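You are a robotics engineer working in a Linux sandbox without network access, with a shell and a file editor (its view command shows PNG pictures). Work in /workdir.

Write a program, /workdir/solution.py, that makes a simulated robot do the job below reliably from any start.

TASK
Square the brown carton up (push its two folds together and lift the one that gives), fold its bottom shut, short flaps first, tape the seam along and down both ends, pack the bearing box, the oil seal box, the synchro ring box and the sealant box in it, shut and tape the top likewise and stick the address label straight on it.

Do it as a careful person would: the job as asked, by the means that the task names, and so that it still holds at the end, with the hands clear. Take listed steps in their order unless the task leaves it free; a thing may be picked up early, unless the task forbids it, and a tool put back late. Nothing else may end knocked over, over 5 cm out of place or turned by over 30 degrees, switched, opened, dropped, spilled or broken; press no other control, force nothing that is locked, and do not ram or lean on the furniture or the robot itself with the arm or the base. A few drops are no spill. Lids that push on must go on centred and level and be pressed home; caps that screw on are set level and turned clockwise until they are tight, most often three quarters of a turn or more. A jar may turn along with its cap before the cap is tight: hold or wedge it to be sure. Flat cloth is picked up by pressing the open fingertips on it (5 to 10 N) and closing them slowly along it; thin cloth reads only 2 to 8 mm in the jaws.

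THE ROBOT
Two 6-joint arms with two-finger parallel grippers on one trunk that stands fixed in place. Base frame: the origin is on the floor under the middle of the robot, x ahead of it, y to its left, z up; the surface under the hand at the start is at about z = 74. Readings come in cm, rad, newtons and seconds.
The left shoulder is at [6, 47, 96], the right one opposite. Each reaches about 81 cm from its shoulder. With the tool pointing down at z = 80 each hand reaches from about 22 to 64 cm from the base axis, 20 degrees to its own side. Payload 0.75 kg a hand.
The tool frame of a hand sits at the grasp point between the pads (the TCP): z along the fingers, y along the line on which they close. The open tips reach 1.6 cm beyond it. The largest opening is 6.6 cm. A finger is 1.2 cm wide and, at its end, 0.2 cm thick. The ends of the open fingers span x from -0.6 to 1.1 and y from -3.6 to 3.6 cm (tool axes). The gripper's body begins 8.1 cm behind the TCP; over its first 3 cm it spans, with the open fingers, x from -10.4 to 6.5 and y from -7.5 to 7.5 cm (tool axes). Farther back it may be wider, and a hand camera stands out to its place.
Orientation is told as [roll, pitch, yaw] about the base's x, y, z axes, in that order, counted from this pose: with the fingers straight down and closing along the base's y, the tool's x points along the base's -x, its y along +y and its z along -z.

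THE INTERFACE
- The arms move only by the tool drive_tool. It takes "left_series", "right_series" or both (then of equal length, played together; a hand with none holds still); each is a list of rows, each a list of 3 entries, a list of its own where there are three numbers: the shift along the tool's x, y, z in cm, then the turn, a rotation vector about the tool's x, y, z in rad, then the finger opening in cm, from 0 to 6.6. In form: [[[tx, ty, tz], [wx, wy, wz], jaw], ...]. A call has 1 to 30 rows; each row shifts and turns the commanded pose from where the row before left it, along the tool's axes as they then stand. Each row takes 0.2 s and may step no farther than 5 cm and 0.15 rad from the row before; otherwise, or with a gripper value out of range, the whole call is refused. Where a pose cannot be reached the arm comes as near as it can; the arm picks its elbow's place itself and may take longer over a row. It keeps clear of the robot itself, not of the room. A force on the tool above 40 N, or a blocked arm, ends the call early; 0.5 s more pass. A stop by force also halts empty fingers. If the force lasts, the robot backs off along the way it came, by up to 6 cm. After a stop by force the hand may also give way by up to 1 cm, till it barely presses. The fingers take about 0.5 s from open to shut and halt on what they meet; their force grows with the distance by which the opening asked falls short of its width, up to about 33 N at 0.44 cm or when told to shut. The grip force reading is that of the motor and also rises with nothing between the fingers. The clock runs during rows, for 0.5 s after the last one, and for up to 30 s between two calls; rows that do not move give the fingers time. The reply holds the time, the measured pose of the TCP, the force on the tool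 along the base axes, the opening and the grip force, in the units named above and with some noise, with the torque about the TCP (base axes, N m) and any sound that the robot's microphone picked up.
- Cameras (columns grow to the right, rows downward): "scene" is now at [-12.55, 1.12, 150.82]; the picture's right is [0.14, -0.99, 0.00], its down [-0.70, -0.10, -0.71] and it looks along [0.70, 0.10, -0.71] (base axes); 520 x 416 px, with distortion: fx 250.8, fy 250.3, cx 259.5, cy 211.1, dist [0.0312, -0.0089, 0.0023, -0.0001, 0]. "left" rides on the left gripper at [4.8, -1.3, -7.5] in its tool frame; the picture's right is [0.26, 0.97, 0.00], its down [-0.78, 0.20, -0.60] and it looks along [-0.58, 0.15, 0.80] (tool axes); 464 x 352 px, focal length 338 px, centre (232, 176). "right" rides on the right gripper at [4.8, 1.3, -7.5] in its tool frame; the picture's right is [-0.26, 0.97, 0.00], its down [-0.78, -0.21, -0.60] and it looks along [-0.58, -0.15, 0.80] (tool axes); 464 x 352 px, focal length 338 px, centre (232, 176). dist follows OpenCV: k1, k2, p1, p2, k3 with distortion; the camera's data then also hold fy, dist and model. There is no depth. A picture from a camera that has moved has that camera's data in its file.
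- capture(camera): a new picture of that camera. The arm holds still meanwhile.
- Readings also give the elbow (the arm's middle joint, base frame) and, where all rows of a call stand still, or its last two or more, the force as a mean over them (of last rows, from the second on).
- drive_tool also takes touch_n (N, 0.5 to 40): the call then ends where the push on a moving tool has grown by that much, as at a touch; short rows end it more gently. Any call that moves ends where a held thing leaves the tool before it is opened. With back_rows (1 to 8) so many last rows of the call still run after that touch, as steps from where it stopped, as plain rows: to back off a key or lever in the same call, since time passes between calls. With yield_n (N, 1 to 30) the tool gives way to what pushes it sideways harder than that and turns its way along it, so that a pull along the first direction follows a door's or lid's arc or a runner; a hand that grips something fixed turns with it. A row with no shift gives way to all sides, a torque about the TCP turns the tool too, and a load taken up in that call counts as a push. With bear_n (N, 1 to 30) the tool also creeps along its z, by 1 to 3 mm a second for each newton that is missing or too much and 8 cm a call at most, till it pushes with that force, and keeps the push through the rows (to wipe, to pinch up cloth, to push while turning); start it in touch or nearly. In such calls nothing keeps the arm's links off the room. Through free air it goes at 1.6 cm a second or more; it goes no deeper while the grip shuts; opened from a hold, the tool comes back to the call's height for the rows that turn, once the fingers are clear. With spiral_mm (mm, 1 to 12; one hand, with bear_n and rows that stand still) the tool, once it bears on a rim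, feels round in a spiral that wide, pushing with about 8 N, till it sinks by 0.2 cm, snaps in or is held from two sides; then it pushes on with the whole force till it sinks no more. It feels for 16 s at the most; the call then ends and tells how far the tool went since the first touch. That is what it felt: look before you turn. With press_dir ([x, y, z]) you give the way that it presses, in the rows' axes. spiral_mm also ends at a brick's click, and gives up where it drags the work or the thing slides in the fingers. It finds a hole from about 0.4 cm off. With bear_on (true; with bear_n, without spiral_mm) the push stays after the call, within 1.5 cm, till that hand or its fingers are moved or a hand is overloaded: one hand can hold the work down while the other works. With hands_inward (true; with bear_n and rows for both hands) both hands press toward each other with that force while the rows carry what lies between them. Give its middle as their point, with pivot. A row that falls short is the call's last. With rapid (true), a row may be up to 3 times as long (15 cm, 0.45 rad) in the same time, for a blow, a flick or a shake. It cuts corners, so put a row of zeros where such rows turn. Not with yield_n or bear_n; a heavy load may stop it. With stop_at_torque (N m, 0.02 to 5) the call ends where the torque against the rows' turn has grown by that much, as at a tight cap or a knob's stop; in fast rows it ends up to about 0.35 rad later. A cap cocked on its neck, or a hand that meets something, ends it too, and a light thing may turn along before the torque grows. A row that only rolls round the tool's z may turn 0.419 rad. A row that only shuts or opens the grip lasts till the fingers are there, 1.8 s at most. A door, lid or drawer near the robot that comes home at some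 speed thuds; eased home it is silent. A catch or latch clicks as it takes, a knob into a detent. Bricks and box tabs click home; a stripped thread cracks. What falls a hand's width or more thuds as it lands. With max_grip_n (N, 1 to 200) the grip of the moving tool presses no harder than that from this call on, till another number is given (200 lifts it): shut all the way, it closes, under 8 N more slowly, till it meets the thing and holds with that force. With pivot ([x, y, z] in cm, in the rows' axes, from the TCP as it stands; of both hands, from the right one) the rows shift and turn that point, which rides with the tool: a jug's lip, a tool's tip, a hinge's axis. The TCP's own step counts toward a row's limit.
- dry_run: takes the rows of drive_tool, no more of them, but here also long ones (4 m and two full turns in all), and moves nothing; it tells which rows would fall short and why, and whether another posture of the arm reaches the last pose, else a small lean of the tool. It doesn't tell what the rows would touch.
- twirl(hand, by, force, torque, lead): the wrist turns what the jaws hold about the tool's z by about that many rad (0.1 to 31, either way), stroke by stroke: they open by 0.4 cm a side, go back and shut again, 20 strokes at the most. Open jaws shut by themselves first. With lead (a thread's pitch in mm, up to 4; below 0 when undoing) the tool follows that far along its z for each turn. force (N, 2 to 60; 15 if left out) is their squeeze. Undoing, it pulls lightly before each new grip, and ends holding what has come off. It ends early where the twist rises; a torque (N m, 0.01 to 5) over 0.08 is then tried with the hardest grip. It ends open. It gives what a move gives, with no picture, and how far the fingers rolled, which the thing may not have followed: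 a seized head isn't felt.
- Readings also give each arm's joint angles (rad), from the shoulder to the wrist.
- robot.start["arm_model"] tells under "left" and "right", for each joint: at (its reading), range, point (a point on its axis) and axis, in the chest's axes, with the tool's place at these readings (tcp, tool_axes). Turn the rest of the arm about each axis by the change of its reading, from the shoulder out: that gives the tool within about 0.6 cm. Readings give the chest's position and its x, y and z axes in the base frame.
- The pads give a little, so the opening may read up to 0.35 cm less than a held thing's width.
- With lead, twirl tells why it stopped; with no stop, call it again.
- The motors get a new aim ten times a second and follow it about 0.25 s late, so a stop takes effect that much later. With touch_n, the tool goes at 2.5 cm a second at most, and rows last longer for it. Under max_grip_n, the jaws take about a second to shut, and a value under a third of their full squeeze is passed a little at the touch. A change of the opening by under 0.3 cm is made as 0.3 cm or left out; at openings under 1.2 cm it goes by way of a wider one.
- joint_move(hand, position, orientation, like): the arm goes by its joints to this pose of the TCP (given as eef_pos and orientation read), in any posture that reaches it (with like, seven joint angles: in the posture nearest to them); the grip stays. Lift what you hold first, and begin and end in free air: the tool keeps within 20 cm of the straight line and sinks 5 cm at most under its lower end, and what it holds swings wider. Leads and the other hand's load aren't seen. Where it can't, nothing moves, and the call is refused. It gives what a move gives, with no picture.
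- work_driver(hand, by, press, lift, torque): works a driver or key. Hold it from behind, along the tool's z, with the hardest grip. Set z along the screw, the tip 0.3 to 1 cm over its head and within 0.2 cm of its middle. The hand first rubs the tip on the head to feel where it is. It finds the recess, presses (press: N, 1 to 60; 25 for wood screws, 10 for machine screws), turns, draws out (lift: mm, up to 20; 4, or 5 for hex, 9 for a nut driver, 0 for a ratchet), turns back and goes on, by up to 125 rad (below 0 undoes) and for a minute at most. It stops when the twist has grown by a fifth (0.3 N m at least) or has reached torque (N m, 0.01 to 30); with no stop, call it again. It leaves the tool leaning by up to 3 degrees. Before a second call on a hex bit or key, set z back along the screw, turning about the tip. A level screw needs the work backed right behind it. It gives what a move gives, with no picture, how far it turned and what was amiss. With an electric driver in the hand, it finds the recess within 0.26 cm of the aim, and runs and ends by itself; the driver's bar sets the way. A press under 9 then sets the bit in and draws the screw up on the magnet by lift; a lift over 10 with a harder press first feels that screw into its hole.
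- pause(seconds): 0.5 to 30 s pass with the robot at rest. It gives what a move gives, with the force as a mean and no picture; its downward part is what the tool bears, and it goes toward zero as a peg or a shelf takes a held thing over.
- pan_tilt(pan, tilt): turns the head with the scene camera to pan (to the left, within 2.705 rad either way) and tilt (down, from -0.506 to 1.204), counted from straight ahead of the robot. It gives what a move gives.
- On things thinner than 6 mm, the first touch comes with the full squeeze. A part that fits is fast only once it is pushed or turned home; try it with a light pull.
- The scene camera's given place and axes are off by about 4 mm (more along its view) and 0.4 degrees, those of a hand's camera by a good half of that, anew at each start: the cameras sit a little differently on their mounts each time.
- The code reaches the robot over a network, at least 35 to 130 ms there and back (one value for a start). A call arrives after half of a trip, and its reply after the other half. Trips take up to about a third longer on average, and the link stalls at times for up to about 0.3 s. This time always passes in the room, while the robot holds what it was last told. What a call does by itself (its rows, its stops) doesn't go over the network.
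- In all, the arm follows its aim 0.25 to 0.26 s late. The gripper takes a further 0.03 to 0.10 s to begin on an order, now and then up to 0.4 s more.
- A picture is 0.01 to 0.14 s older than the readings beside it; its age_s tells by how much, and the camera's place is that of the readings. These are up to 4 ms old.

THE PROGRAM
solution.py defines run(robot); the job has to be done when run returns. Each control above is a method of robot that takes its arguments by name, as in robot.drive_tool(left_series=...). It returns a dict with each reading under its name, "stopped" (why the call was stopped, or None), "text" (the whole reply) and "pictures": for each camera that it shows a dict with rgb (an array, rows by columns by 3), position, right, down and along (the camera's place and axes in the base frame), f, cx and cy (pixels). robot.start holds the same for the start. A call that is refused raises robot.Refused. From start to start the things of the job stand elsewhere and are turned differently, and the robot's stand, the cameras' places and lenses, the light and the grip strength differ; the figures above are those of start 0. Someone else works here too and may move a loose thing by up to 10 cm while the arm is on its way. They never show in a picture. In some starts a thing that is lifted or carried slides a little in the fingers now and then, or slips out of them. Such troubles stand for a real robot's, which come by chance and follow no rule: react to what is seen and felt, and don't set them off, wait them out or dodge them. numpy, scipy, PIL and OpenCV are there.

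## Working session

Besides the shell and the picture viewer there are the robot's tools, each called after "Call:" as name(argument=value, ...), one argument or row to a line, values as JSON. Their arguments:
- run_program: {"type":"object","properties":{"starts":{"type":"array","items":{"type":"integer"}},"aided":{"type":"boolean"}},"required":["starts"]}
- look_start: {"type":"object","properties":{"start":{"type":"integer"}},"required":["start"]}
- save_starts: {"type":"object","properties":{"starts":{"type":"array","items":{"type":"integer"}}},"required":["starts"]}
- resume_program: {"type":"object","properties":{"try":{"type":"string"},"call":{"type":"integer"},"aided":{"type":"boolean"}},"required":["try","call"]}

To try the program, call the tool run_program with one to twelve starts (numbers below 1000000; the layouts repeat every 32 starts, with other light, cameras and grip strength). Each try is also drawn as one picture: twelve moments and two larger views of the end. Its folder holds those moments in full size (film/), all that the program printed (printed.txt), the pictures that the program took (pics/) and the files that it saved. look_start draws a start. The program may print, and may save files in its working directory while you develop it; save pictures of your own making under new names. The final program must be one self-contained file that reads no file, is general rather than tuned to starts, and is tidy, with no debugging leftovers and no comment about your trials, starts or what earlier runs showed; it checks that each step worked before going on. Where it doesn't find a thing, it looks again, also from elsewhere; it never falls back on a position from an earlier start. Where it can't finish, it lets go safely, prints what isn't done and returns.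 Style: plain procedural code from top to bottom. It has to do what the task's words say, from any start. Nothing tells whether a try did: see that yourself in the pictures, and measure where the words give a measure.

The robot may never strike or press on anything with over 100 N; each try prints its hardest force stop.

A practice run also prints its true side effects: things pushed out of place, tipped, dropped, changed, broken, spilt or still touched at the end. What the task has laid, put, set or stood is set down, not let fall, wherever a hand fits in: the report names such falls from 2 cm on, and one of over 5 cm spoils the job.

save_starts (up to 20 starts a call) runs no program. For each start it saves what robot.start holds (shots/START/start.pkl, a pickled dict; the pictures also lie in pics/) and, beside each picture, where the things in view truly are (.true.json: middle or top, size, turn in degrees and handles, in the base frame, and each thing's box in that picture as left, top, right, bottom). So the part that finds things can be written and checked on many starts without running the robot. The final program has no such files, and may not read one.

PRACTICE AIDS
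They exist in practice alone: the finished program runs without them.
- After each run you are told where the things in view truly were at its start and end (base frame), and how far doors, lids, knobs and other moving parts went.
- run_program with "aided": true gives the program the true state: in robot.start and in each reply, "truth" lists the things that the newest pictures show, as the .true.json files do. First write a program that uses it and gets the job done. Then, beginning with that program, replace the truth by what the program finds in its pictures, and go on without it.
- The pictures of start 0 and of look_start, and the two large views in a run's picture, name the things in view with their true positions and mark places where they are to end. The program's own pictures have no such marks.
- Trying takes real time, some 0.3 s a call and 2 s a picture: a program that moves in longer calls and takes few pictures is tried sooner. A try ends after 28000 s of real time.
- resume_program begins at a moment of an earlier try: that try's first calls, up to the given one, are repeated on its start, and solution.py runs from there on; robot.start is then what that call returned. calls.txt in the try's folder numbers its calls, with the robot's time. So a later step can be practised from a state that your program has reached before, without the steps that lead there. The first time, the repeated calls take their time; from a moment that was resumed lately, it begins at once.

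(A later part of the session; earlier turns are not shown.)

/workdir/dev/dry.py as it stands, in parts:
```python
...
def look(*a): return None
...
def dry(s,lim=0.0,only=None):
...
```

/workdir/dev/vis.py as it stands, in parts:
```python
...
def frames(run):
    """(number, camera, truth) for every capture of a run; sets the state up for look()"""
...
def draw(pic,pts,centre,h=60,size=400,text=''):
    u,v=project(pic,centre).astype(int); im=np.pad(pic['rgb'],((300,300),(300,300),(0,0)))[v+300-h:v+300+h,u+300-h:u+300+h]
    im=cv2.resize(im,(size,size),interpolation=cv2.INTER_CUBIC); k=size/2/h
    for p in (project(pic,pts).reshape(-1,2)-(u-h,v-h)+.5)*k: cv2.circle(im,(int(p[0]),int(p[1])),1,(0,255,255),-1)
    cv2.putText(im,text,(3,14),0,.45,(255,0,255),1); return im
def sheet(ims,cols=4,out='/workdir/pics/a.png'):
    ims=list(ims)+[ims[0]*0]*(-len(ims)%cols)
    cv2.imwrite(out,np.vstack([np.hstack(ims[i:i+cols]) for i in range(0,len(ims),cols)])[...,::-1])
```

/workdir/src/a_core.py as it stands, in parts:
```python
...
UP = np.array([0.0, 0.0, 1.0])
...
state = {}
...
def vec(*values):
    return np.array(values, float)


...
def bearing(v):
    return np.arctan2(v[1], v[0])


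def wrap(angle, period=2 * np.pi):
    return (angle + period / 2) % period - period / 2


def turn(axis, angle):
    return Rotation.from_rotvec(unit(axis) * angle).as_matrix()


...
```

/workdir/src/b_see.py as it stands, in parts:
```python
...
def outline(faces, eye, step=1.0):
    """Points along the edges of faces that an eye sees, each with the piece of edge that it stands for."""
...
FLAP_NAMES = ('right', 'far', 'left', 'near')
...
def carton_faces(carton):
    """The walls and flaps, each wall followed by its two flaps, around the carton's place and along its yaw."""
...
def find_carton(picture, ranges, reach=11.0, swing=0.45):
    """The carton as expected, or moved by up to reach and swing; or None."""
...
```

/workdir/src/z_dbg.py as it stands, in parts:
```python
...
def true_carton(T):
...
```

```bash
cd /workdir && cat src/e_tape.py src/f_pack.py
```

```text
# ---------------------------------------------------------------- taping
# state['hold'] tells how the right hand holds the gun, see grip_on_gun.

FLAT_HOLD, UPRIGHT_HOLD = vec(18.4, -0.7, -0.7), vec(18.3, -0.7, 1.0)


def with_gun(roller, G, *jaw):
    grip, axes = grip_on_gun(state['hold'])
    return (roller + G @ grip, G @ axes) + jaw


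def gun_tipped(degrees, lift=0.0):
    """The hand's pose with the gun tipped up on its roller end by so much, and drawn in from its place meanwhile."""
    roller, G = state['gun']
    angle, share = np.radians(degrees), min(1.0, degrees / 48)
    H = turn(UP, -share * bearing(G[:, 0])) @ G @ turn((0, 1, 0), angle) @ turn((1, 0, 0), angle)
    roller = roller + share * vec(50 - roller[0], -0.5 * (45 + roller[1]), 0)
    rest = 1.3 * np.sqrt(1 - H[2, 2] ** 2) - GUN_HALF_WIDTH + lift
    return with_gun(roller + rest * UP + GUN_HALF_WIDTH * H[:, 2], H)


def gun_over(along, up, lean=10, aside=0.0):
    """The hand's pose with the roller so far along and over the seam, and the gun leaning toward the robot."""
    (middle, f), angle = carton_pose(), np.radians(lean)
    x, y = f * np.sin(angle) - UP * np.cos(angle), f * np.cos(angle) + UP * np.sin(angle)
    roller = middle + along * f + (HEIGHT / 2 + CARD + up) * UP + aside * np.cross(UP, f)
    return with_gun(roller, np.stack([x, y, np.cross(x, y)], 1))


def carry_gun(poses, speed=8.0, pressing=()):
    for pose in poses:
        steer('right', [pose], speed, pressing)
        need(gap('right') > 1.5, 'the tape gun is not in the hand')


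def take_gun():
    """Grip the handle and rear the gun up on its roller, so that it doesn't swing down between the pads."""
    state['hold'] = FLAT_HOLD
    see_gun(['right'])
    travel('right', gun_tipped(0, 11) + (5.5,))
    steer('right', [gun_tipped(0, 6)])
    before = state['gun']
    see_gun(['right'])
    need(np.linalg.norm(state['gun'][0] - before[0]) < 1.5, 'the tape gun has been moved')
    if state['goal']['right'][0][2] > TABLE + 12:
        travel('right', gun_tipped(0, 11))
    steer('right', [gun_tipped(0, lift) for lift in (5, 4, 1.5, 0)])
    set_jaw('right', 0)
    need(1.5 < gap('right') < 2.7, 'the hand has missed the tape gun')
    state.setdefault('gun home', state['gun'])
    carry_gun([gun_tipped(degrees) for degrees in (12, 24, 36, 48)])
    carry_gun([gun_tipped(58, 4), gun_over(9, 0, 10, -24), gun_over(14.5, -2, 10, -14)], 12)
    hold, share = see_held_gun(UPRIGHT_HOLD)
    state['hold'] = hold if share > 0.2 else UPRIGHT_HOLD
    state['handle bias'] = see_handle(state['hold'] + vec(0.6, 0, 1))[0] - state['hold']
    #D print('hold', hold, 'share %.2f' % share, 'bias', state['handle bias']); tape_st('hover')


def watch_gun():
    """Follow the gun where it slides or swings between the pads."""
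    seen, share = see_handle(state['hold'] + state['handle bias'])
    change = seen - state['handle bias'] - state['hold']
    #D print('   watch', change.round(1), 'share %.2f' % share)
    if share > 0.3 and np.abs(change).max() > 0.8:
        state['hold'] = state['hold'] + change


def put_gun_back():
    state['gun'] = state.pop('gun home')
    move(10, right=[gun_over(-12, 2, 30, -18), gun_over(2, 1, 20, -28), gun_tipped(48, 5)])
    state['hold'] = FLAT_HOLD + (state['hold'] - FLAT_HOLD) * (1, 0, 0)
    correct('right')
    steer('right', [gun_tipped(48, 2)] + [gun_tipped(degrees, 0.3) for degrees in (48, 36, 24, 12, 0)])
    set_jaw('right', 5.5)
    move(right=shifted('right', 12 * UP))
    #D print('gun back', true_of('red tape gun'))


def lay_tape():
    """Roll tape up the far wall, along the seam and down the near wall, while the left hand holds the carton."""
    middle, f = carton_pose()
    n, loose = np.cross(UP, f), gap('right')

    def roll(*places, pressing=()):
        for place in places:
            carry_gun([gun_over(*place)], 5, pressing)

    def roll_on_wall(end, along, heights, lean, wanted):
        # Pressing the roller on a wall twists the handle, which prises the fingers apart: the gap is the gauge.
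        for _ in range(9):
            roll((end * along, heights[0], lean), pressing=[f])
            if gap('right') - loose > wanted - 0.04:
                break
            along -= 0.6
        #D tape_st('wall %.1f' % along)
        for up in heights[1:]:
            along -= np.clip(5 * (wanted - (gap('right') - loose)), -0.4, 0.5)
            roll((end * along, up, lean), pressing=[f])
        #D tape_st('on %.1f' % along)
        return end * along

    roll((15, -4, 10, -6), (14.5, -5))
    watch_gun()
    roll((13.5, -5), (12.4, -5))
    #D tape_st('beside')
    along = roll_on_wall(1, 11.2, (-5, -4, -3, -2, -1, -0.2), 10, 0.13)
    roll((along + 0.6, 0.7, 11), pressing=[f])
    state['trim']['right'][2] -= 1.5
    roll((9.5, 0.5, 14), (8.3, 0.3, 16))
    #D tape_st('over')
    watch_gun()
    roll((7, 0.2, 18), (5.5, 0.2, 20), (3.5, 0.2, 22), (1, 0.2, 22))
    #D tape_st('top')
    beside = lambda up: tip_at(middle - 3 * f + 5.8 * n + (HEIGHT / 2 + CARD + up) * UP, tilted(-n, 1.2))
    move(6, left=[shifted('left', 7 * UP), beside(7), beside(1)])
    state['trim']['left'][2] = 0
    move(4, left=beside(-1.8))
    watch_gun()
    roll(*((along, 0.2, 22) for along in (-1.5, -4, -6.5, -9)), (-11, 0.3, 22), (-12.5, 0.4, 22))
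    #D tape_st('top')
    roll((-14.5, 1, 26), (-15.5, -0.5, 34))
    watch_gun()
    roll((-15, -2, 43), (-13.5, -2, 50))
    #D tape_st('lean')
    along = roll_on_wall(-1, 12.4, (-2, -3, -4), 52, 0.2)
    roll((along - 0.2, -4.3, 43), (along - 0.4, -4.5, 34), (along - 0.6, -4.5, 27), pressing=[f])
    roll((-15, -4.5, 30), (-16.5, -4, 32, -4), (-16.5, -2, 35, -12))
    #D tape_st('away')


def tape_on(picture, points, across):
    """For points on the carton, whether they are more orange than the card on either side."""
    middle, left, right = (sample(picture['chroma'], project(picture, points + side * across)).sum(1) for side in (0, 5, -5))
    return middle - np.minimum(left, right) > 0.2


def check_tape():
    """See that the tape covers the seam and reaches down both ends."""
    see_carton(HANDS)
    middle, f = carton_pose()
    n, top = np.cross(UP, f), middle + (HEIGHT / 2 + CARD) * UP
    tail = lambda end: top + end * (LENGTH / 2 + CARD) * f - np.linspace(1.0, 2.8, 6)[:, None] * UP
    picture = look()
    seam = top + np.linspace(-10, 10, 21)[:, None] * f
    #D print('tape', [tape_on(picture, p, n).mean().round(2) for p in (seam - 0.6 * n, seam + 0.6 * n, tail(-1))])
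    need(min(tape_on(picture, seam + side * n, n).mean() for side in (-0.6, 0.6)) > 0.85, 'the tape does not cover the seam')
    need(tape_on(picture, tail(-1), n).mean() > 0.8, 'the tape does not reach down the near end')
    travel('right', viewing('right', top + 19 * f - 14 * n + 5 * UP, tail(1)[-1]) + (OPEN,))
    picture = look('right')
    #D print('far tail', [tape_on(picture, tail(1) + side * n, n).mean().round(2) for side in (-1.5, 0, 1.5)]); mark()
    need(max(tape_on(picture, tail(1) + side * n, n).mean() for side in (-1.5, 0, 1.5)) > 0.6,
         'the tape does not reach down the far end')


def shut_and_tape():
    fold_flaps()
    move(4, left=shifted('left', -1.4 * UP))
    persist(take_gun, hands=['right'])
    lay_tape()
    put_gun_back()
    move(8, left=shifted('left', 8 * UP))
    for hand in HANDS:
        park(hand)
    check_tape()


# ---------------------------------------------------------------- packing

GRIP_DEPTH = 1.2
SPLAYED = {'left': (-45, 10), 'right': (-45, 10)}


def splay_long_flaps():
    """Bend both long flaps outward, so that a hand passes between them."""
    def both(degrees, press):
        return {hand: on_long_flap(hand, middle, f, degrees, press, -2, 2.0) for hand in HANDS}

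    see_carton(HANDS, **SPLAYED)
    middle, f = carton_pose()
    for hand in HANDS:
        travel(hand, both(0, -5)[hand])
    confirm_carton()
    for hand in HANDS:
        steer(hand, [both(0, press)[hand] for press in (-3, -1.5)])
    for degrees, press in ((0, 1.5), (-15, 1.5), (-30, 1.5), (-45, 1.5), (-45, -5)):
        move(6, **both(degrees, press))
    expect_carton(left=-15, right=-22)
    for hand in HANDS:
        park(hand)
    see_carton(HANDS, **SPLAYED)
    need(max(state['carton']['left'], state['carton']['right']) < -5, 'the long flaps do not stay apart')


def gripping(top, yaw, tilt, off=0.0):
    """The pose that holds a box, given by the middle of its top; the box stands out by off on the camera's side."""
    return tip_at(top - off * heading(yaw) - GRIP_DEPTH * UP, tilted(heading(yaw), tilt, np.pi))


def ease(hand, pose):
    """How comfortably a hand gets down to a pose; below 0 it doesn't."""
    p, R = pose[:2]
    return min(slack(hand, p, R), slack(hand, p + 7 * UP, R), 0.1 * clearance(hand, joints_for(hand, p + 3 * UP, R))[0], 0.25)


def grip_yaws(name, yaw):
    size = BOXES[name][1]
    return yaw + np.arange(0, 2 * np.pi, np.pi / 2 if size[0] == size[1] else np.pi)


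def relay_spot():
    """A free place on the table that both hands reach."""
    spots = np.array([(x, y, TABLE) for x in np.arange(32, 46.0) for y in np.arange(-22, 14.0)])
    room = [weight * (reach - np.linalg.norm(level(spots - SHOULDER[hand]), axis=1))
            for hand, weight, reach in (('right', 0.3, 57), ('left', 0.2, 66))]
    room += [plan_distance(spots, name) - margin for name, margin in (('board', 6), ('carton', 6))]
    return spots[np.min(room, 0).argmax()]


def need_box(hand, name):
    need(abs(gap(hand) + 0.2 - BOXES[name][1][1]) < 0.8, 'the %s is not in the hand' % name)


def pick(hand, name, top, yaw, tilt, off):
    """Take a box from above, by where the hand's own camera sees it."""
    above = lambda height: gripping(top + height * UP, yaw, tilt, off)
    travel(hand, above(7) + (OPEN,))
    steer(hand, [above(4.5), above(4)], 6)
    seen = see_box_closely(hand, name, top, yaw)
    #D print('pick', name, hand, 'top', top, 'close', seen and (seen[0] - top, np.degrees(seen[1] - yaw).round()), 'true', true_of(name)); mark()
    need(seen is not None and np.linalg.norm(seen[0] - top) < 3, 'the %s has been moved' % name)
    top, yaw = level(seen[0]) + top[2] * UP, seen[1]
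    steer(hand, [above(height) for height in (3.0, 2.5, 2.2, 2.0, 0.7, 0)], 6)
    #D rep('around', hand)
    set_jaw(hand, 0)
    #D print('gap', gap(hand), true_of(name))
    need_box(hand, name)
    move(**{hand: shifted(hand, 7 * UP)})
    need_box(hand, name)


def set_down(hand, name, pose, above):
    p, R = pose
    steer(hand, [(p + z * UP, R) for z in (above - 1, 3, 1.2, 0.3, -0.2)])
    #D rep('down', hand); print(true_of(name))
    held = gap(hand)
    set_jaw(hand, min(OPEN, BOXES[name][1][1] + 1.5))
    move(**{hand: (p + above * UP, R)})
    need(held > 2, 'the %s has slipped out' % name)


def relay(name, top, yaw):
    """Bring a box within the right hand's reach."""
    spot = relay_spot() + BOXES[name][1][2] * UP
    _, at_pick, at_spot, tilt = max(
        (min(ease('left', gripping(top, a, tilt)), ease('left', gripping(spot, b, tilt))) - 0.1 * abs(tilt), a, b, tilt)
        for tilt in (0, 0.15, -0.15, 0.3, -0.3, 0.45, -0.45) for a in grip_yaws(name, yaw) for b in np.arange(0, 6.2, np.pi / 4))
    #D print('relay', spot, round(_, 2), tilt)
    pick('left', name, top, at_pick, tilt, 0.0)
    travel('left', gripping(spot + 7 * UP, at_spot, tilt))
    need_box('left', name)
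    set_down('left', name, gripping(spot, at_spot, tilt), 7)
    park('left')


def in_carton(name):
    """Whether the right hand's camera, over the open carton, sees a box's colour on the carton's floor."""
    middle, f = carton_pose()
    if np.linalg.norm(level(measured('right')[0] - middle)) > 9:
        travel('right', viewing('right', middle + 27 * UP - 3 * f, middle) + (OPEN,))
    picture = look('right')
    floor = np.array([(x, y, -2.5) for x in np.arange(-10, 10.1, 0.5) for y in np.arange(-7, 7.1, 0.5)])
    seen = sample(coloured(picture, BOXES[name][0]), project(picture, middle + floor @ turn(UP, bearing(f)).T)).sum() / 4
    #D print('in carton', name, seen, true_of(name))
    return seen > 2.5


def pack(name):
    size, along, rest = BOXES[name][1:]
    off, lean = (1.2, 0.12) if abs(along) > 5 else (0.0, 0.0)
    if loose_box(look(), name) is None and in_carton(name):
        return
    for relayed in (False, True):
        top, yaw = see_box(name)
        comfort, at_pick, tilt = max((ease('right', gripping(top, a, t, off)) - 0.2 * abs(t - lean), a, t)
                                     for t in lean + vec(0, -0.12, 0.12) for a in grip_yaws(name, yaw))
        #D print(name, top, 'right ease %.2f' % comfort)
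        if comfort > 0.03 or relayed:
            break
        park('right')
        relay(name, top, yaw)
    pick('right', name, top, at_pick, tilt, off)
    above = 21 + GRIP_DEPTH + 1 - 2 * CARD - rest - size[2]
    for _ in range(2):
        see_carton()
        middle, f = carton_pose()
        place = level(middle) + along * f + (TABLE + 2 * CARD + rest + size[2]) * UP
        pose = gripping(place, bearing(f if along > 0 else -f), lean, off)
        if np.linalg.norm(measured('right')[0] - pose[0] - above * UP) > 3:
            travel('right', (pose[0] + above * UP, pose[1]))
    need_box('right', name)
    set_down('right', name, pose, above)
    need(in_carton(name), 'the %s is not in the carton' % name)
```

```bash
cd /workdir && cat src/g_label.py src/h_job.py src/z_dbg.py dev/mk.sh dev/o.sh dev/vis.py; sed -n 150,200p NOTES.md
```

```text
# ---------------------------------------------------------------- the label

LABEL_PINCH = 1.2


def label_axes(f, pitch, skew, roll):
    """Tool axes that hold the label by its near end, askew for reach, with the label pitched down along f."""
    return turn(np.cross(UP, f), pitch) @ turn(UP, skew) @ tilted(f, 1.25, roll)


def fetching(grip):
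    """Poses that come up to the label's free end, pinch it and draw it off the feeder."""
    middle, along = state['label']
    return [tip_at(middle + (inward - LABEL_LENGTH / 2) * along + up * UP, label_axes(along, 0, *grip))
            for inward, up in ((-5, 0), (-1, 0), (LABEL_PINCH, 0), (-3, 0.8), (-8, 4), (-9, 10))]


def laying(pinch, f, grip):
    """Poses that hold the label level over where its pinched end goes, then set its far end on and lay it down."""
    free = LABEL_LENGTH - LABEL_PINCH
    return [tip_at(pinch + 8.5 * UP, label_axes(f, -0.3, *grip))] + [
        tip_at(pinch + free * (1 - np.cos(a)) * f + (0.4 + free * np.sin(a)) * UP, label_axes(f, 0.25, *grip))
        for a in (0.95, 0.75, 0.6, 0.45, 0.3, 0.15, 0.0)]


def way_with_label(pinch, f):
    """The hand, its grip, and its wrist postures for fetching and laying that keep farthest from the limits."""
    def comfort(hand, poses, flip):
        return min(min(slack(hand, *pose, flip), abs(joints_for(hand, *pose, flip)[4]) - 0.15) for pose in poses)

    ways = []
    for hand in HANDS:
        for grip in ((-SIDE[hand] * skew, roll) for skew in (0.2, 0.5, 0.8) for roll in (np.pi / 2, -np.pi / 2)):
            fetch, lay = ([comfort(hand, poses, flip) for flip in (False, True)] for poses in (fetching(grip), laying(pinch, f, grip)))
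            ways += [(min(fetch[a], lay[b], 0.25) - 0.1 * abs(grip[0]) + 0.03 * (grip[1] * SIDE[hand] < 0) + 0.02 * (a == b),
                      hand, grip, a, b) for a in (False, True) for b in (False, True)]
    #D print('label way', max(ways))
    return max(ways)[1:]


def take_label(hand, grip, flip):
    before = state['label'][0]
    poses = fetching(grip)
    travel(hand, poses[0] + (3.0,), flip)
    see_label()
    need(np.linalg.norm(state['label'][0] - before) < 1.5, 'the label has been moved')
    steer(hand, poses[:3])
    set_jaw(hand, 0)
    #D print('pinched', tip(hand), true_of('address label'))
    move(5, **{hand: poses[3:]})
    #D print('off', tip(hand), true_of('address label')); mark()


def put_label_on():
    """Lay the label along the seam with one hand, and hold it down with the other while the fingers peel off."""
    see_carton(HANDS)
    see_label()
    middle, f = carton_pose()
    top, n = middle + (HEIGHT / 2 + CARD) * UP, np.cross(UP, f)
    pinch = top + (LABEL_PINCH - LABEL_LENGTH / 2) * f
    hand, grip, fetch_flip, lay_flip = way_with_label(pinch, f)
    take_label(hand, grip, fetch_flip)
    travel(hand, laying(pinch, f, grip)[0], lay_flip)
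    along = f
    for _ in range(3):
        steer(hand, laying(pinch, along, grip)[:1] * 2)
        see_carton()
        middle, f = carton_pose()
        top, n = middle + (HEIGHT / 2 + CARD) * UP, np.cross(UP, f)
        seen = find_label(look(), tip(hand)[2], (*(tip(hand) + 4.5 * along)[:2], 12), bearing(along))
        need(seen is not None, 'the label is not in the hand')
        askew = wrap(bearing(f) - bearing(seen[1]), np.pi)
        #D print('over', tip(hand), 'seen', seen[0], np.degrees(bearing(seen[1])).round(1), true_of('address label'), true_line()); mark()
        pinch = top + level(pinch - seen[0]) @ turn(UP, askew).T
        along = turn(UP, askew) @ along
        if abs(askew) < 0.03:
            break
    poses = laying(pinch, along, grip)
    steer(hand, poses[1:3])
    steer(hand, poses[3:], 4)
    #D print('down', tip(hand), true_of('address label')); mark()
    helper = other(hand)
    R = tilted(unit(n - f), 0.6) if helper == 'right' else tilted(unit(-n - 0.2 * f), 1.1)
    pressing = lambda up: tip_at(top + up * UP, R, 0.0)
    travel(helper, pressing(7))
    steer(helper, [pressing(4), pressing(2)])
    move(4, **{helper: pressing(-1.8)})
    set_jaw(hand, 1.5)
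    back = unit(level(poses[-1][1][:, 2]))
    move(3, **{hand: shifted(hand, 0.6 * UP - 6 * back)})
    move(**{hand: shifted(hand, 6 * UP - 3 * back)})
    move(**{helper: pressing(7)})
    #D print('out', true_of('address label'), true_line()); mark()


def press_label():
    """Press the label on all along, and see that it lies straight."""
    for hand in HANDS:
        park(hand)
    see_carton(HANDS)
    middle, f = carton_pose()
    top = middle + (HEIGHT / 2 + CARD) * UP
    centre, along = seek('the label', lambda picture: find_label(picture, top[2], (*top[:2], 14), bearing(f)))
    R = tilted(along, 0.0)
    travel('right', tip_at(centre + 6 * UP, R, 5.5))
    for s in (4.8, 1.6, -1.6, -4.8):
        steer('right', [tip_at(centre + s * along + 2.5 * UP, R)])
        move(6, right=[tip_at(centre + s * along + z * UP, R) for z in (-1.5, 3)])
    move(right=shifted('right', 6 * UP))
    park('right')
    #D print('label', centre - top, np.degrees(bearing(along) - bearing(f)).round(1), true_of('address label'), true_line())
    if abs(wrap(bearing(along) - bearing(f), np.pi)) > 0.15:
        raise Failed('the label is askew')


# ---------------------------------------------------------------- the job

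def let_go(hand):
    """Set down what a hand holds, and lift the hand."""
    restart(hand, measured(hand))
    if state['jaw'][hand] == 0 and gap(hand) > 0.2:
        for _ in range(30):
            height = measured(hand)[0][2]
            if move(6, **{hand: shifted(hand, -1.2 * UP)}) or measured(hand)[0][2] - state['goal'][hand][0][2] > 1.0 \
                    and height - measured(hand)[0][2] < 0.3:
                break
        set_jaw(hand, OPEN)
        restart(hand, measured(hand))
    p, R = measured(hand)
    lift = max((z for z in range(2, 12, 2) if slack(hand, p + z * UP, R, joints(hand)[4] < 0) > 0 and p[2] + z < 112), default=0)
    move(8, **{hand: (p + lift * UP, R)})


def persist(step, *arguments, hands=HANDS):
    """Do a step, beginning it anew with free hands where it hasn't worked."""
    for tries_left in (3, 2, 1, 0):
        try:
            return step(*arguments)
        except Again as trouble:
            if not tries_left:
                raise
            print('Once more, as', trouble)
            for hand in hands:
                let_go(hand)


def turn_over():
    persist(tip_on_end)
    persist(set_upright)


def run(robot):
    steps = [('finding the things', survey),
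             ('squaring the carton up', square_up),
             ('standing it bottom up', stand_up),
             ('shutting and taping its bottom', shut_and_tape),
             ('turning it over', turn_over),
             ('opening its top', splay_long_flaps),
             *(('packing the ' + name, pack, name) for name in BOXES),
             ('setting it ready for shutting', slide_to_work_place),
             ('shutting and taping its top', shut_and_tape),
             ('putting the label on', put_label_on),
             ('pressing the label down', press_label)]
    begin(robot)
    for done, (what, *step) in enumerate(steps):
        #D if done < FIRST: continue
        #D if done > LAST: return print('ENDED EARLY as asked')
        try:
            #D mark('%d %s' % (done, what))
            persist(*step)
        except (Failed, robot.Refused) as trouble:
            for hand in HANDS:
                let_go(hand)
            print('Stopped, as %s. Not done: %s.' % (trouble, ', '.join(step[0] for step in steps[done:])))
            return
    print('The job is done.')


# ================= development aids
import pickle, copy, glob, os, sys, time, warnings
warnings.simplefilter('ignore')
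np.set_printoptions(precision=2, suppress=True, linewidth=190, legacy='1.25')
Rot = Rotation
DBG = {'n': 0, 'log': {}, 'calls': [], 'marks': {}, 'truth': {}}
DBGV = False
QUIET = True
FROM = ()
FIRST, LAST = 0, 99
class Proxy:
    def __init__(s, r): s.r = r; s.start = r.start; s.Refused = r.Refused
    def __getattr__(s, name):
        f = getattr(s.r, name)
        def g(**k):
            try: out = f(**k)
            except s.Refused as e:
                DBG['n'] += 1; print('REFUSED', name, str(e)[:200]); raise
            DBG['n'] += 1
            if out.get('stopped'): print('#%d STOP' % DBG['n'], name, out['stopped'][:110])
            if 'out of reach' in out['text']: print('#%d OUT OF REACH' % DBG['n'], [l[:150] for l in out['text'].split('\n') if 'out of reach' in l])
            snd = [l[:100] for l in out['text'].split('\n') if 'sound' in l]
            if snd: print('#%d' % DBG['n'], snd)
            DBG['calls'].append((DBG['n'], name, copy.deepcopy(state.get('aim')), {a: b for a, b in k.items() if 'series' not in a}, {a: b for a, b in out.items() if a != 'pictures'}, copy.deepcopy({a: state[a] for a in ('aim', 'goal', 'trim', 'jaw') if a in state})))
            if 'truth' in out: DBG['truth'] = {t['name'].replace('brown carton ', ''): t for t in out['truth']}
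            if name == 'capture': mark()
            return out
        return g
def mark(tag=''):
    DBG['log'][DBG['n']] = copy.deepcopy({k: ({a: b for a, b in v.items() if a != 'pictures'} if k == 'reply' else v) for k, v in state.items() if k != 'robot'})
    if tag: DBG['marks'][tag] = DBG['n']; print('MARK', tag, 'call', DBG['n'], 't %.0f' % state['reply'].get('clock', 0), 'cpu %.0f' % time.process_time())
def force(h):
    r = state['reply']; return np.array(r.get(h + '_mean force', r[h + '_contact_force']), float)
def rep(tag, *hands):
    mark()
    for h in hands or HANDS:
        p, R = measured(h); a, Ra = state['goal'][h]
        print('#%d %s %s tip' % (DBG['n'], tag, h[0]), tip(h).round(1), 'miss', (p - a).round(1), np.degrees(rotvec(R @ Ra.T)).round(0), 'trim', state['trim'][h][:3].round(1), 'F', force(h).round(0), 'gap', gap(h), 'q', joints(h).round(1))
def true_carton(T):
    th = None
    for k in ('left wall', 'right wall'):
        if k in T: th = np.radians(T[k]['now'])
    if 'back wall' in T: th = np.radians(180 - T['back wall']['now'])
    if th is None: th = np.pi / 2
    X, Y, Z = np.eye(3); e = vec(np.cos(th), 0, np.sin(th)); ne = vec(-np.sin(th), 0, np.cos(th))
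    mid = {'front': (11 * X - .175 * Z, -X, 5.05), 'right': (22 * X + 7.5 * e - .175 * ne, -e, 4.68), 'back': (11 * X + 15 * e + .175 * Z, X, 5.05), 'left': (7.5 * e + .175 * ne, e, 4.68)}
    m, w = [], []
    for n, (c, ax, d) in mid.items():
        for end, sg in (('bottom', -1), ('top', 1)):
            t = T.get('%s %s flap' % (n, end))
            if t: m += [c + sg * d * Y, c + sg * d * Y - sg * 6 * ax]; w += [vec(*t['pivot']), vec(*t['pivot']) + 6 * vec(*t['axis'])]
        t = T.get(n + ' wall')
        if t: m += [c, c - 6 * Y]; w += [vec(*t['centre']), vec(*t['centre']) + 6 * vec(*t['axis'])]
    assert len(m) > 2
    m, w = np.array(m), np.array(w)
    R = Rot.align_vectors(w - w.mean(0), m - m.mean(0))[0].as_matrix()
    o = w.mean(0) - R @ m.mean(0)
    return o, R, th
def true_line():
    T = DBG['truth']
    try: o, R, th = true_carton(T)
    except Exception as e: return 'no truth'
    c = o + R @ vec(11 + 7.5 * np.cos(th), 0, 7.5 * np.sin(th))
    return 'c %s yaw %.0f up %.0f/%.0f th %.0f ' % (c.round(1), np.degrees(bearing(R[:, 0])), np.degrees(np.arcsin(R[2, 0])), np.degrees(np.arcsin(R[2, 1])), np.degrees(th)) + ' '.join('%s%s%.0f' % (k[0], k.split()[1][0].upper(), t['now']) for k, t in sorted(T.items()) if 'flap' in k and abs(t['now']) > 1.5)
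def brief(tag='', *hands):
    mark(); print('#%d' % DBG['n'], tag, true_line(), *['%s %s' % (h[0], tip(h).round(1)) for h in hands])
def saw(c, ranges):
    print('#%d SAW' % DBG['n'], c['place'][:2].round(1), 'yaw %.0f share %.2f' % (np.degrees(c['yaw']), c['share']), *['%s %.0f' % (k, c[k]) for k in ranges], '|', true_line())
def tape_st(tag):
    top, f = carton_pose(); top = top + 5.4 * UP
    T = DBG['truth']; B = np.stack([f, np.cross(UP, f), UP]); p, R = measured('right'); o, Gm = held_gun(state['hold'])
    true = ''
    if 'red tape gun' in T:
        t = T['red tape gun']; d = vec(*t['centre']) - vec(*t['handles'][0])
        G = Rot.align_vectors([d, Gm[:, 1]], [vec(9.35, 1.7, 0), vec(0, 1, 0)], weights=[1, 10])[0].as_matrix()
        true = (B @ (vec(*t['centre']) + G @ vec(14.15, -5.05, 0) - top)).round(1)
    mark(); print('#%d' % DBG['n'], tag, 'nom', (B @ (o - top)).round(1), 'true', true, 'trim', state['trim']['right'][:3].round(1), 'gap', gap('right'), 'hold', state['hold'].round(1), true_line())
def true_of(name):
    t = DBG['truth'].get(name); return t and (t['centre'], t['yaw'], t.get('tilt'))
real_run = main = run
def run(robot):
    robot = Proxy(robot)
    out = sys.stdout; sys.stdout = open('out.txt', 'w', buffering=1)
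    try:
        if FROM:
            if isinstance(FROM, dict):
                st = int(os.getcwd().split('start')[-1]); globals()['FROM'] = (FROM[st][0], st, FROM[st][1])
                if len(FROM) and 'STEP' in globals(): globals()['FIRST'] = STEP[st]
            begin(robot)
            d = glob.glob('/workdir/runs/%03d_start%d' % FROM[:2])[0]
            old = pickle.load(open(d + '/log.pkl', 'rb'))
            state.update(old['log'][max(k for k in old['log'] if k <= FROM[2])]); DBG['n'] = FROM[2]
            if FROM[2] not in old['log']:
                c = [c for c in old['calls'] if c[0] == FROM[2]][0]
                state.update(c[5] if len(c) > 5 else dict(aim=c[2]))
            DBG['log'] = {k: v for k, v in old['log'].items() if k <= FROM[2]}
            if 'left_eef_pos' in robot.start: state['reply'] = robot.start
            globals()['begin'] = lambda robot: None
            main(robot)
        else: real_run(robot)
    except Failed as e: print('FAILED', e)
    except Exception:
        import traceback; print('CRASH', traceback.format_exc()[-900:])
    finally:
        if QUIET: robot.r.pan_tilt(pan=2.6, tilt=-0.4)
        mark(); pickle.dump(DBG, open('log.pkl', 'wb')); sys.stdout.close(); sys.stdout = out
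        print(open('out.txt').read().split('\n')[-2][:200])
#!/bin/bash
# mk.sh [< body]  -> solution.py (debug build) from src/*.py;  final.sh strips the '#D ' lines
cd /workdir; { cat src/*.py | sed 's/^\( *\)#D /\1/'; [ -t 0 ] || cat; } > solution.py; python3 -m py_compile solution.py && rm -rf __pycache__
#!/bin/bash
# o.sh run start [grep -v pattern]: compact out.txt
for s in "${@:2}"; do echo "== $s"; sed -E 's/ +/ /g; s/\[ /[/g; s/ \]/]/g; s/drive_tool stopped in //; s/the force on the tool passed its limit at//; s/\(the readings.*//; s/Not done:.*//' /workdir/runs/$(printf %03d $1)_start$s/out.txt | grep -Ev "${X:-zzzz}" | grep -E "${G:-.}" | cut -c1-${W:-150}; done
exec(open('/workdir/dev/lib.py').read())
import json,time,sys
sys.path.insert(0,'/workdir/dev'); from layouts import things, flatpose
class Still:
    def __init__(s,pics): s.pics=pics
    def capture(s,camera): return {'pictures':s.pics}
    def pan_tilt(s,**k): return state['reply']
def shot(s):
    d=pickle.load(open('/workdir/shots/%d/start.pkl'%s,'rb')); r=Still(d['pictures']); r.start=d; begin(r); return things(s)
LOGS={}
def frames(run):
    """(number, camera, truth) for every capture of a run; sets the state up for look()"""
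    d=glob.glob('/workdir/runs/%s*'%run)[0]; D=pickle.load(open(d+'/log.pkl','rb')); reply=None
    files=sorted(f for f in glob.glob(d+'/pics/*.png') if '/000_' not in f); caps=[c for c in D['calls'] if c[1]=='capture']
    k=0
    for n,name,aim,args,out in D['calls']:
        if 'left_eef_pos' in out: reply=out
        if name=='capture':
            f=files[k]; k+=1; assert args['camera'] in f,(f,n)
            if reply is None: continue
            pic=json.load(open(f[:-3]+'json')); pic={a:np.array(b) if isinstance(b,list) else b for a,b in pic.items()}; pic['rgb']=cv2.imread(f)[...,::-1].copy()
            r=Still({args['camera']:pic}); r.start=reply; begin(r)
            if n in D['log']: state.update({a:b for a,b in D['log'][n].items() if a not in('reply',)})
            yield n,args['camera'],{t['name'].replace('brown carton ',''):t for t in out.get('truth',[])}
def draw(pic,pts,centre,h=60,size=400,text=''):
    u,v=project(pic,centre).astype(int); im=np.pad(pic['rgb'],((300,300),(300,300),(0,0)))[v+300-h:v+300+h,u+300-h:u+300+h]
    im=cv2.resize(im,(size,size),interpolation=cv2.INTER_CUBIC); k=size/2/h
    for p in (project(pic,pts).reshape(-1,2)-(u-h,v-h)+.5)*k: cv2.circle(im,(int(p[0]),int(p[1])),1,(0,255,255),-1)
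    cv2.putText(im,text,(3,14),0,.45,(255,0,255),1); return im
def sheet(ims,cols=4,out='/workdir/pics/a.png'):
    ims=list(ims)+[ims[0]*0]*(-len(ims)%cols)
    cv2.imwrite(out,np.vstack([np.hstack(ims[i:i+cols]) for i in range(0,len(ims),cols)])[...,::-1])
```

```bash
cd /workdir
cat dev/dry.py dev/lib.py; X="touch|lift|raise|over 1|room|shove" W=170 dev/o.sh 87 20 12
```

```text
# kinematic dry run of the whole job on the 32 layouts, with ideal sight
import sys; sys.path.insert(0,'/workdir/dev')
exec(open('/workdir/dev/fake.py').read().split('def brief')[0])
from layouts import things, flatpose
def setup(s):
    r=Fake(); begin(r); T=things(s); A,a=flatpose(T); u=heading(a); A=np.r_[A,TABLE]
    state.pop('gun home',None)
    c=dict.fromkeys(FLAP_NAMES+('lower',),0.0); c.update(walls=2.0,attitude=LYING,place=A+18.5*u,yaw=a); note_carton(c)
    g=T.get('red tape gun') or {'centre':(45,c['place'][1]-30,76.9),'yaw':0}
    G=turn(UP,np.radians(g['yaw'])); roller=vec(*g['centre'])+G@vec(14.15,-5.05,0); state['gun']=(roller,G)
    state['obstacles']['gun'] = (roller + G @ vec(-7.4, 5.1, 0), G, (17.2, 12.6, 2 * GUN_HALF_WIDTH))
    state['obstacles']['handle'] = (roller + G @ HANDLE.mean((0, 1)), G, np.ptp(HANDLE, axis=(0, 1)))
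    bx={n:(vec(*T[n]['centre'])+BOXES[n][1][2]/2*UP,np.radians(T[n]['yaw'])) for n in BOXES if n in T}
    b=T.get('order board') or {'centre':np.mean([v[0] for v in bx.values()],0),'yaw':T['bearing box']['yaw']-4}
    state['obstacles']['board']=(vec(*b['centre'][:2],76),turn(UP,np.radians(b['yaw'])),(20,26,4))
    l=T.get('address label') or {'centre':(63,b['centre'][1]-5,81.5),'yaw':-90}; al=heading(np.radians(l['yaw']+90))
    state['label']=(vec(*l['centre']),al)
    state['obstacles']['feeder']=(vec(*l['centre'])+2.6*al-3.75*UP,turn(UP,bearing(al)),FEEDER)
    state['bx']=bx
    return r
def see_carton(*a,**k): pass
def confirm_carton(): pass
def see_gun(*a): pass
def see_label(): pass
def watch_gun(): pass
def check_tape(): pass
def need(*a): pass
def feel_table(hand,pose,heights=0): move(**{hand:pose}); return 0.0
def see_held_gun(h): return h,1
def see_handle(h): return h,1
def see_box(n): return state['bx'].get(n) or list(state['bx'].values())[0]
def loose_box(*a): return 1
def look(*a): return None
def in_carton(n): return True
def see_box_closely(h,n,top,yaw): return top,yaw
def find_label(p,z,reg,yaw=0): return vec(reg[0],reg[1],z),heading(yaw)
def seek(w,f,*a): return f(None)
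def gap(h): return 2.2 if state.get('gg') is None else state['gg']
_squeeze=squeeze
def squeeze(*a): _squeeze(*a); return True
_relay=relay
def relay(n,top,yaw):
    sp=relay_spot(); _relay(n,top,yaw); state['bx'][n]=(sp+BOXES[n][1][2]*UP,bearing(state['goal']['left'][1][:,0])*0+0.3)
_raise=raise_tube
def raise_tube(A,u,d): _raise(A,u,d)
_jm=joint_move
def joint_move(h,q):
    q0=joints(h); c=clearance(h,q0+(q-q0)*np.linspace(0.15,0.85,12)[:,None]).min(); state['clr']=min(state.get('clr',9),c); _jm(h,q)
def fresh_top(): expect_carton(**dict.fromkeys(FLAP_NAMES,0.0))
STEPS=[('sq',square_up),('stand',stand_up),('fold',fold_flaps),('take',take_gun),('lay',lay_tape),('back',put_gun_back),('park',lambda:[park(h) for h in HANDS]),('tip',tip_on_end),('upr',set_upright),('splay',splay_long_flaps)]+[('p%d'%i,lambda n=n:pack(n)) for i,n in enumerate(BOXES)]+[('slide',slide_to_work_place),('fold2',fold_flaps),('park',lambda:[park(h) for h in HANDS]),('label',put_label_on),('press',press_label)]
def dry(s,lim=0.0,only=None):
    r=setup(s); out=[]
    for name,fn in STEPS:
        r.worst={}; state['clr']=9
        try: fn()
        except Failed as e: out.append('%s FAIL %s'%(name,e))
        if only and name not in only: continue
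        for h,w in r.worst.items():
            if w[0]<lim: out.append('%s:%s %s%.2f'%(name,h[0],w[1],w[0]))
        if state['clr']<0.5: out.append('%s:clr%.1f'%(name,state['clr']))
    return out
if __name__=='__main__':
    for s in (list(map(int,sys.argv[1:])) or range(32)): print(s,*dry(s),sep=' | ',flush=True)
import glob,re
for f in sorted(glob.glob('/workdir/src/*.py')): exec(compile(re.sub(r'(?m)^( *)#D ',r'\1',open(f).read()) if globals().get('WITH_D') else open(f).read(),f,'exec'))
== 20
MARK 0 finding the things call 0 t 0 cpu 1
#5 SAW [39.4 -19.] yaw -113 share 0.41 | c [39.1 -19. 74.7] yaw -113 up 0/-0 th 2 
gun [51.15 -47.07 76.9] label [61.28 12. 81.5] board [40.81 16.81 74.] 89.0
MARK 1 squaring the carton up call 8 t 5 cpu 3
#9 SAW [39.4 -19.] yaw -113 share 0.42 walls 2 | c [39.1 -19. 74.7] yaw -113 up 0/-0 th 2 
#18 dragged by [0. 2.5 0.] c [40. -16.7 74.6] yaw -113 up 0/0 th 2 r [40.5 -16.6 75.3]
#18 r tip [40.5 -16.6 75.3] miss [1. -1.4 0.8] [0. -1. -0.] trim [-0. 0.1 0.2] F [-7. -14. 22.] gap 5.12 q [0.7 0.6 1.6 -0. 0.8 1.1]
#20 SAW [39. -16.2] yaw -111 share 0.41 | c [38.9 -16.3 74.6] yaw -111 up 0/0 th 2 
#24 SAW [39.4 -16.4] yaw -112 share 0.41 | c [38.9 -16.3 74.6] yaw -111 up 0/0 th 2 
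#50 SAW [41.9 -14.4] yaw -119 share 0.32 walls 107 | c [40.8 -13.8 83.4] yaw -113 up -9/0 th 113 
#51 STOP row 4 (right hand):  40 N 
#52 pressed c [41.5 -15.2 81.6] yaw -109 up -4/-1 th 128 l [42.4 -5.6 77.5] r [39.6 -19.3 87.8]
#59 free c [40.7 -17.1 81.8] yaw -108 up -0/0 th 86 
#60 SAW [40.7 -17.2] yaw -108 share 0.45 walls 86 | c [40.7 -17.2 81.9] yaw -108 up -0/0 th 86 
MARK 2 standing it bottom up call 60 t 82 cpu 11
#61 SAW [40.7 -17.2] yaw -109 share 0.44 walls 87 | c [40.7 -17.2 81.9] yaw -108 up -0/0 th 86 
#64 SAW [40.7 -17.2] yaw -108 share 0.39 | c [40.7 -17.2 81.9] yaw -108 up -0/-0 th 86 
#67 pinch r tip [32.3 -14.6 89.5] miss [0.3 0.1 0.4] [-0. -1. 0.] trim [-0. 0. 0.2] F [-1. 1. 7.] gap 0.37 q [1.4 0.6 1.9 -1.3 1.5 0.9]
#73 down c [42.1 -11.2 86.6] yaw -176 up -0/-90 th 79 fT2 r [42.2 -18.6 95.7]
#76 SAW [42. -11.] yaw 4 share 0.37 walls 81 | c [42.1 -11.2 86.6] yaw -176 up 0/-90 th 79 
MARK 3 shutting and taping its bottom call 76 t 105 cpu 13
#77 SAW [42. -11.1] yaw 4 share 0.42 left -1 right 0 far -2 near 3 | c [42.1 -11.2 86.6] yaw -176 up 0/-90 th 79 
#82 SAW [42. -11.2] yaw 4 share 0.42 | c [42.1 -11.2 86.6] yaw -176 up 0/-90 th 79 
#88 deep c [43.2 -11.8 86.6] yaw -176 up -0/-90 th 87 fB-4 fT3 lB100 l [35.1 -5.6 99.2] r [49.7 -10.9 90.6]
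#91 SAW [42.6 -11.8] yaw 5 share 0.45 left 2 right -1 far 50 near 3 | c [42.9 -11.9 86.6] yaw -176 up 0/-90 th 85 fB-2 fT2 lB51
#96 SAW [42.7 -11.7] yaw 5 share 0.43 | c [42.9 -11.9 86.6] yaw -176 up 0/-90 th 85 fB-2 fT2 lB51
#102 deep c [43.2 -12.1 86.6] yaw -176 up -0/-90 th 87 bB-2 lB51 rB124 l [48.6 -5.8 99.4] r [35.6 -12.6 89.3]
#103 OUT OF REACH ['right hand out of reach, approached as far as the arm can: row 8 (row 8: joint 5 at its end (1 is at the shoulder); short by 0.5 cm and 0.0 rad)']
#105 SAW [43.1 -11.4] yaw 8 share 0.43 left -2 right -6 far 50 near 45 | c [43.2 -12. 86.6] yaw -176 up -0/-90 th 87 lB51 rB64
Once more, as the near short flap does not stay folded
#108 SAW [43.1 -11.6] yaw 7 share 0.42 left 0 right -4 far 50 near 39 | c [43.2 -12. 86.6] yaw -176 up 0/-90 th 87 lB51 rB64
#111 SAW [43. -11.3] yaw 9 share 0.44 | c [43.2 -12. 86.6] yaw -176 up 0/-90 th 87 lB51 rB64
#117 deep c [43.3 -12.1 86.6] yaw -176 up 0/-90 th 87 bB-2 lB50 rB121 l [48.7 -5. 99.5] r [36.1 -12.3 89.4]
#118 OUT OF REACH ['right hand out of reach, approached as far as the arm can: row 8 (row 8: joint 5 at its end (1 is at the shoulder); short by 1.2 cm and 0.0 rad)']
#120 SAW [43.1 -11.5] yaw 7 share 0.43 left -2 right -4 far 50 near 34 | c [43.2 -12.1 86.6] yaw -176 up 0/-90 th 87 lB50 rB66
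Once more, as the near short flap does not stay folded
#123 SAW [43. -10.8] yaw 11 share 0.43 left -1 right -7 far 48 near 60 | c [43.2 -12.1 86.6] yaw -176 up 0/-90 th 87 lB50 rB66
#128 SAW [43. -10.9] yaw 10 share 0.43 | c [43.3 -12.1 86.6] yaw -176 up -0/-90 th 87 lB50 rB66
#136 hold c [42.3 -12.1 86.6] yaw -176 up -0/-90 th 87 lB89 rB101 l [48.1 -3.6 98.7] r [46.1 -13.5 89.4]
#137 left c [42.6 -13.9 86.6] yaw 176 up -0/-90 th 92 bB6 fB13 lB91 rB102 l [51.7 -7.7 95.8] r [46.3 -13.9 89.3]
#139 down c [40.3 -16.8 86.6] yaw 160 up -0/-90 th 88 lB51 rB66 l [49.8 -11.8 90.8] r [45.1 -13. 103.3]
#141 SAW [40.6 -15.7] yaw -17 share 0.42 left 17 right -6 far 48 near 42 | c [40.3 -16.8 86.6] yaw 160 up -0/-90 th 88 lB51 rB66
Once more, as the short flaps do not stay under the long one
#144 SAW [40.6 -15.4] yaw -15 share 0.45 left 16 right -6 far 48 near 39 | c [40.3 -16.8 86.6] yaw 160 up -0/-90 th 88 lB51 rB66
Stopped, as the left arm does not reach [48. -12. 104.]. 
== 12
MARK 0 finding the things call 0 t 0 cpu 1
#5 SAW [47. -22.4] yaw -98 share 0.46 | c [46.6 -22.4 74.7] yaw -98 up 0/0 th 2 
gun [51.32 -50.63 76.9] label [61.79 11.34 81.5] board [40.62 14.94 74.] 92.0
MARK 1 squaring the carton up call 8 t 5 cpu 3
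#9 SAW [47.1 -22.4] yaw -99 share 0.47 walls 2 | c [46.6 -22.4 74.7] yaw -98 up 0/0 th 2 
#14 SAW [47. -22.4] yaw -98 share 0.44 | c [46.6 -22.4 74.6] yaw -98 up 0/0 th 2 
#42 SAW [48.5 -21.5] yaw -103 share 0.43 walls 106 | c [47.7 -20.8 82.5] yaw -100 up -4/-0 th 107 lB6
#43 pressed c [48.5 -20.4 82.5] yaw -103 up -5/0 th 115 lB8 l [46.1 -9. 75.6] r [44.2 -25.9 89.]
#49 free c [45.8 -25.6 81.9] yaw -99 up -0/0 th 88 
#50 SAW [46.2 -25.4] yaw -99 share 0.43 walls 86 | c [45.8 -25.6 81.9] yaw -99 up -0/0 th 88 
MARK 2 standing it bottom up call 50 t 68 cpu 6
#51 SAW [46.1 -25.5] yaw -99 share 0.45 walls 87 | c [45.8 -25.6 81.9] yaw -99 up -0/0 th 88 
#54 SAW [46.1 -25.5] yaw -99 share 0.49 | c [45.8 -25.6 81.9] yaw -99 up -0/-0 th 88 
#57 pinch r tip [37.3 -24.4 89.6] miss [0.2 0. 0.5] [1. -2. 1.] trim [0.1 0.5 0.3] F [-3. -3. 11.] gap 1.31 q [1.2 0.3 2.4 -1.7 1.2 1.2]
#62 down c [42.2 -9.7 86.6] yaw -175 up -0/-90 th 88 bB-2 r [41.8 -18.3 96.2]
#65 SAW [42. -9.9] yaw 5 share 0.43 walls 88 | c [42.2 -9.7 86.6] yaw -175 up 0/-90 th 88 bB-2
MARK 3 shutting and taping its bottom call 65 t 90 cpu 8
#66 SAW [41.9 -9.8] yaw 5 share 0.46 left -1 right -2 far -3 near 3 | c [42.2 -9.7 86.6] yaw -175 up 0/-90 th 88 bB-2
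#72 SAW [41.9 -9.7] yaw 5 share 0.46 | c [42.1 -9.7 86.6] yaw -175 up -0/-90 th 88 bB-2
#78 deep c [42.2 -11.4 86.6] yaw -170 up -0/-90 th 81 bB-2 fB-15 fT-2 lB64 l [35. -4.5 99.3] r [50.4 -9.2 93.]
#81 SAW [42.2 -11.6] yaw -2 share 0.21 left -2 right -1 far 18 near -12 | c [45.7 -10.8 91.8] yaw -170 up -40/-50 th 85 bB-2 lB15
#85 SAW [43.4 -3.1] yaw 0 share 0.22 left 2 right 34 far 63 near 4 | c [37.6 -55.6 96.8] yaw -80 up -27/-44 th 94 bB-2 lB15
#87 SAW [37.2 -4.5] yaw 1 share 0.23 left 5 right 54 far 84 near 21 | c [37.6 -55.5 96.7] yaw -80 up -27/-44 th 94 bB-2 lB15
#89 SAW [37.3 -3.8] yaw 1 share 0.23 left 2 right 54 far 82 near -4 | c [37.5 -55.5 96.7] yaw -80 up -27/-44 th 94 bB-2 lB15
Stopped, as the carton is nowhere to be seen. 
```

```bash
cd /workdir && sed -i 's/for n,name,aim,args,out in D\[.calls.\]:/for n,name,aim,args,out,*_ in D["calls"]:/' dev/vis.py && cat > /tmp/t1.py <<'E'
exec(open('/workdir/dev/vis.py').read())
ims=[]
for n,cam,T in frames('087_start20'):
    if n<77 or cam!='scene': continue
    o,R,th=true_carton(T); c=o+R@vec(11+7.5*np.cos(th),0,7.5*np.sin(th)); yaw=wrap(bearing(R[:,0]),np.pi)
    pic=look(); t=time.time()
    g=lambda k:T.get(k+' bottom flap',{}).get('now',0)
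    state['carton']=dict(state['carton'],far=g('left')*1.1,near=62 if g('right')>30 else 0,left=0,right=0,place=vec(42,-11,74),yaw=.06,walls=81)
    b=find_carton(pic,{'walls':(75,105),'left':(-40,60),'right':(-40,60),'far':(-15,90)})
    print(n,'err',(b['place']-c)[:2].round(1),'yaw %.1f'%np.degrees(b['yaw']-yaw),'walls %.0f/%.0f'%(b['walls'],np.degrees(th)),'share %.2f'%b['share'],[(k,b[k]) for k in FLAP_NAMES],[round(g(k)) for k in('front','left','back','right')],'%.1fs'%(time.time()-t))
    f=b['place']+carton_faces(b)@turn(UP,b['yaw']).T
    ims.append(draw(pic,outline(f,pic['position'],1.5)[0],b['place']+14*UP,h=65,text=str(n)))
sheet(ims[::2][:6],3)
E
python3 /tmp/t1.py
```

```text
77 err [0.  0.1] yaw -0.2 walls 81/79 share 0.40 [('right', 0.5), ('far', 0.0), ('left', -1.0), ('near', 0)] [0, 1, 1, 0] 1.2s
82 err [-0.  -0.1] yaw -0.7 walls 81/79 share 0.39 [('right', 2.0), ('far', 0.0), ('left', -5.5), ('near', 0)] [0, 1, 1, 0] 1.2s
91 err [-0.3  0. ] yaw 0.8 walls 84/85 share 0.44 [('right', 0.5), ('far', 48.0), ('left', 2.0), ('near', 0)] [-2, 51, 1, 0] 1.2s
96 err [-0.2  0.1] yaw 0.8 walls 84/85 share 0.45 [('right', 0.5), ('far', 87.0), ('left', 0.5), ('near', 0)] [-2, 51, 1, 0] 1.3s
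105 err [-0. -0.] yaw 0.6 walls 87/87 share 0.50 [('right', -2.5), ('far', 48.0), ('left', -1.0), ('near', 62)] [-1, 51, -1, 64] 1.3s
108 err [-0. -0.] yaw 0.6 walls 87/87 share 0.50 [('right', -2.5), ('far', 48.0), ('left', -4.0), ('near', 62)] [-1, 51, -1, 64] 1.3s
111 err [-0.1 -0. ] yaw 0.6 walls 87/87 share 0.51 [('right', -1.0), ('far', 84.0), ('left', -1.0), ('near', 62)] [-1, 51, -1, 64] 1.2s
120 err [-0. -0.] yaw 0.7 walls 87/87 share 0.51 [('right', -2.5), ('far', -15.0), ('left', -2.5), ('near', 62)] [-1, 50, -1, 66] 1.0s
123 err [-0.1  0.2] yaw 0.6 walls 87/87 share 0.50 [('right', -4.0), ('far', 48.0), ('left', -1.0), ('near', 62)] [-1, 50, -1, 66] 1.3s
128 err [-0.1  0.1] yaw 1.1 walls 87/87 share 0.50 [('right', -2.5), ('far', 48.0), ('left', -2.5), ('near', 62)] [-1, 50, -1, 66] 1.2s
141 err [-0.2 -0.2] yaw 0.1 walls 88/88 share 0.51 [('right', 2.0), ('far', 48.0), ('left', 2.0), ('near', 62)] [2, 51, 1, 66] 1.3s
144 err [-0.2 -0.2] yaw -0.2 walls 88/88 share 0.52 [('right', 2.0), ('far', 48.0), ('left', 2.0), ('near', 62)] [2, 51, 1, 66] 1.3s
```

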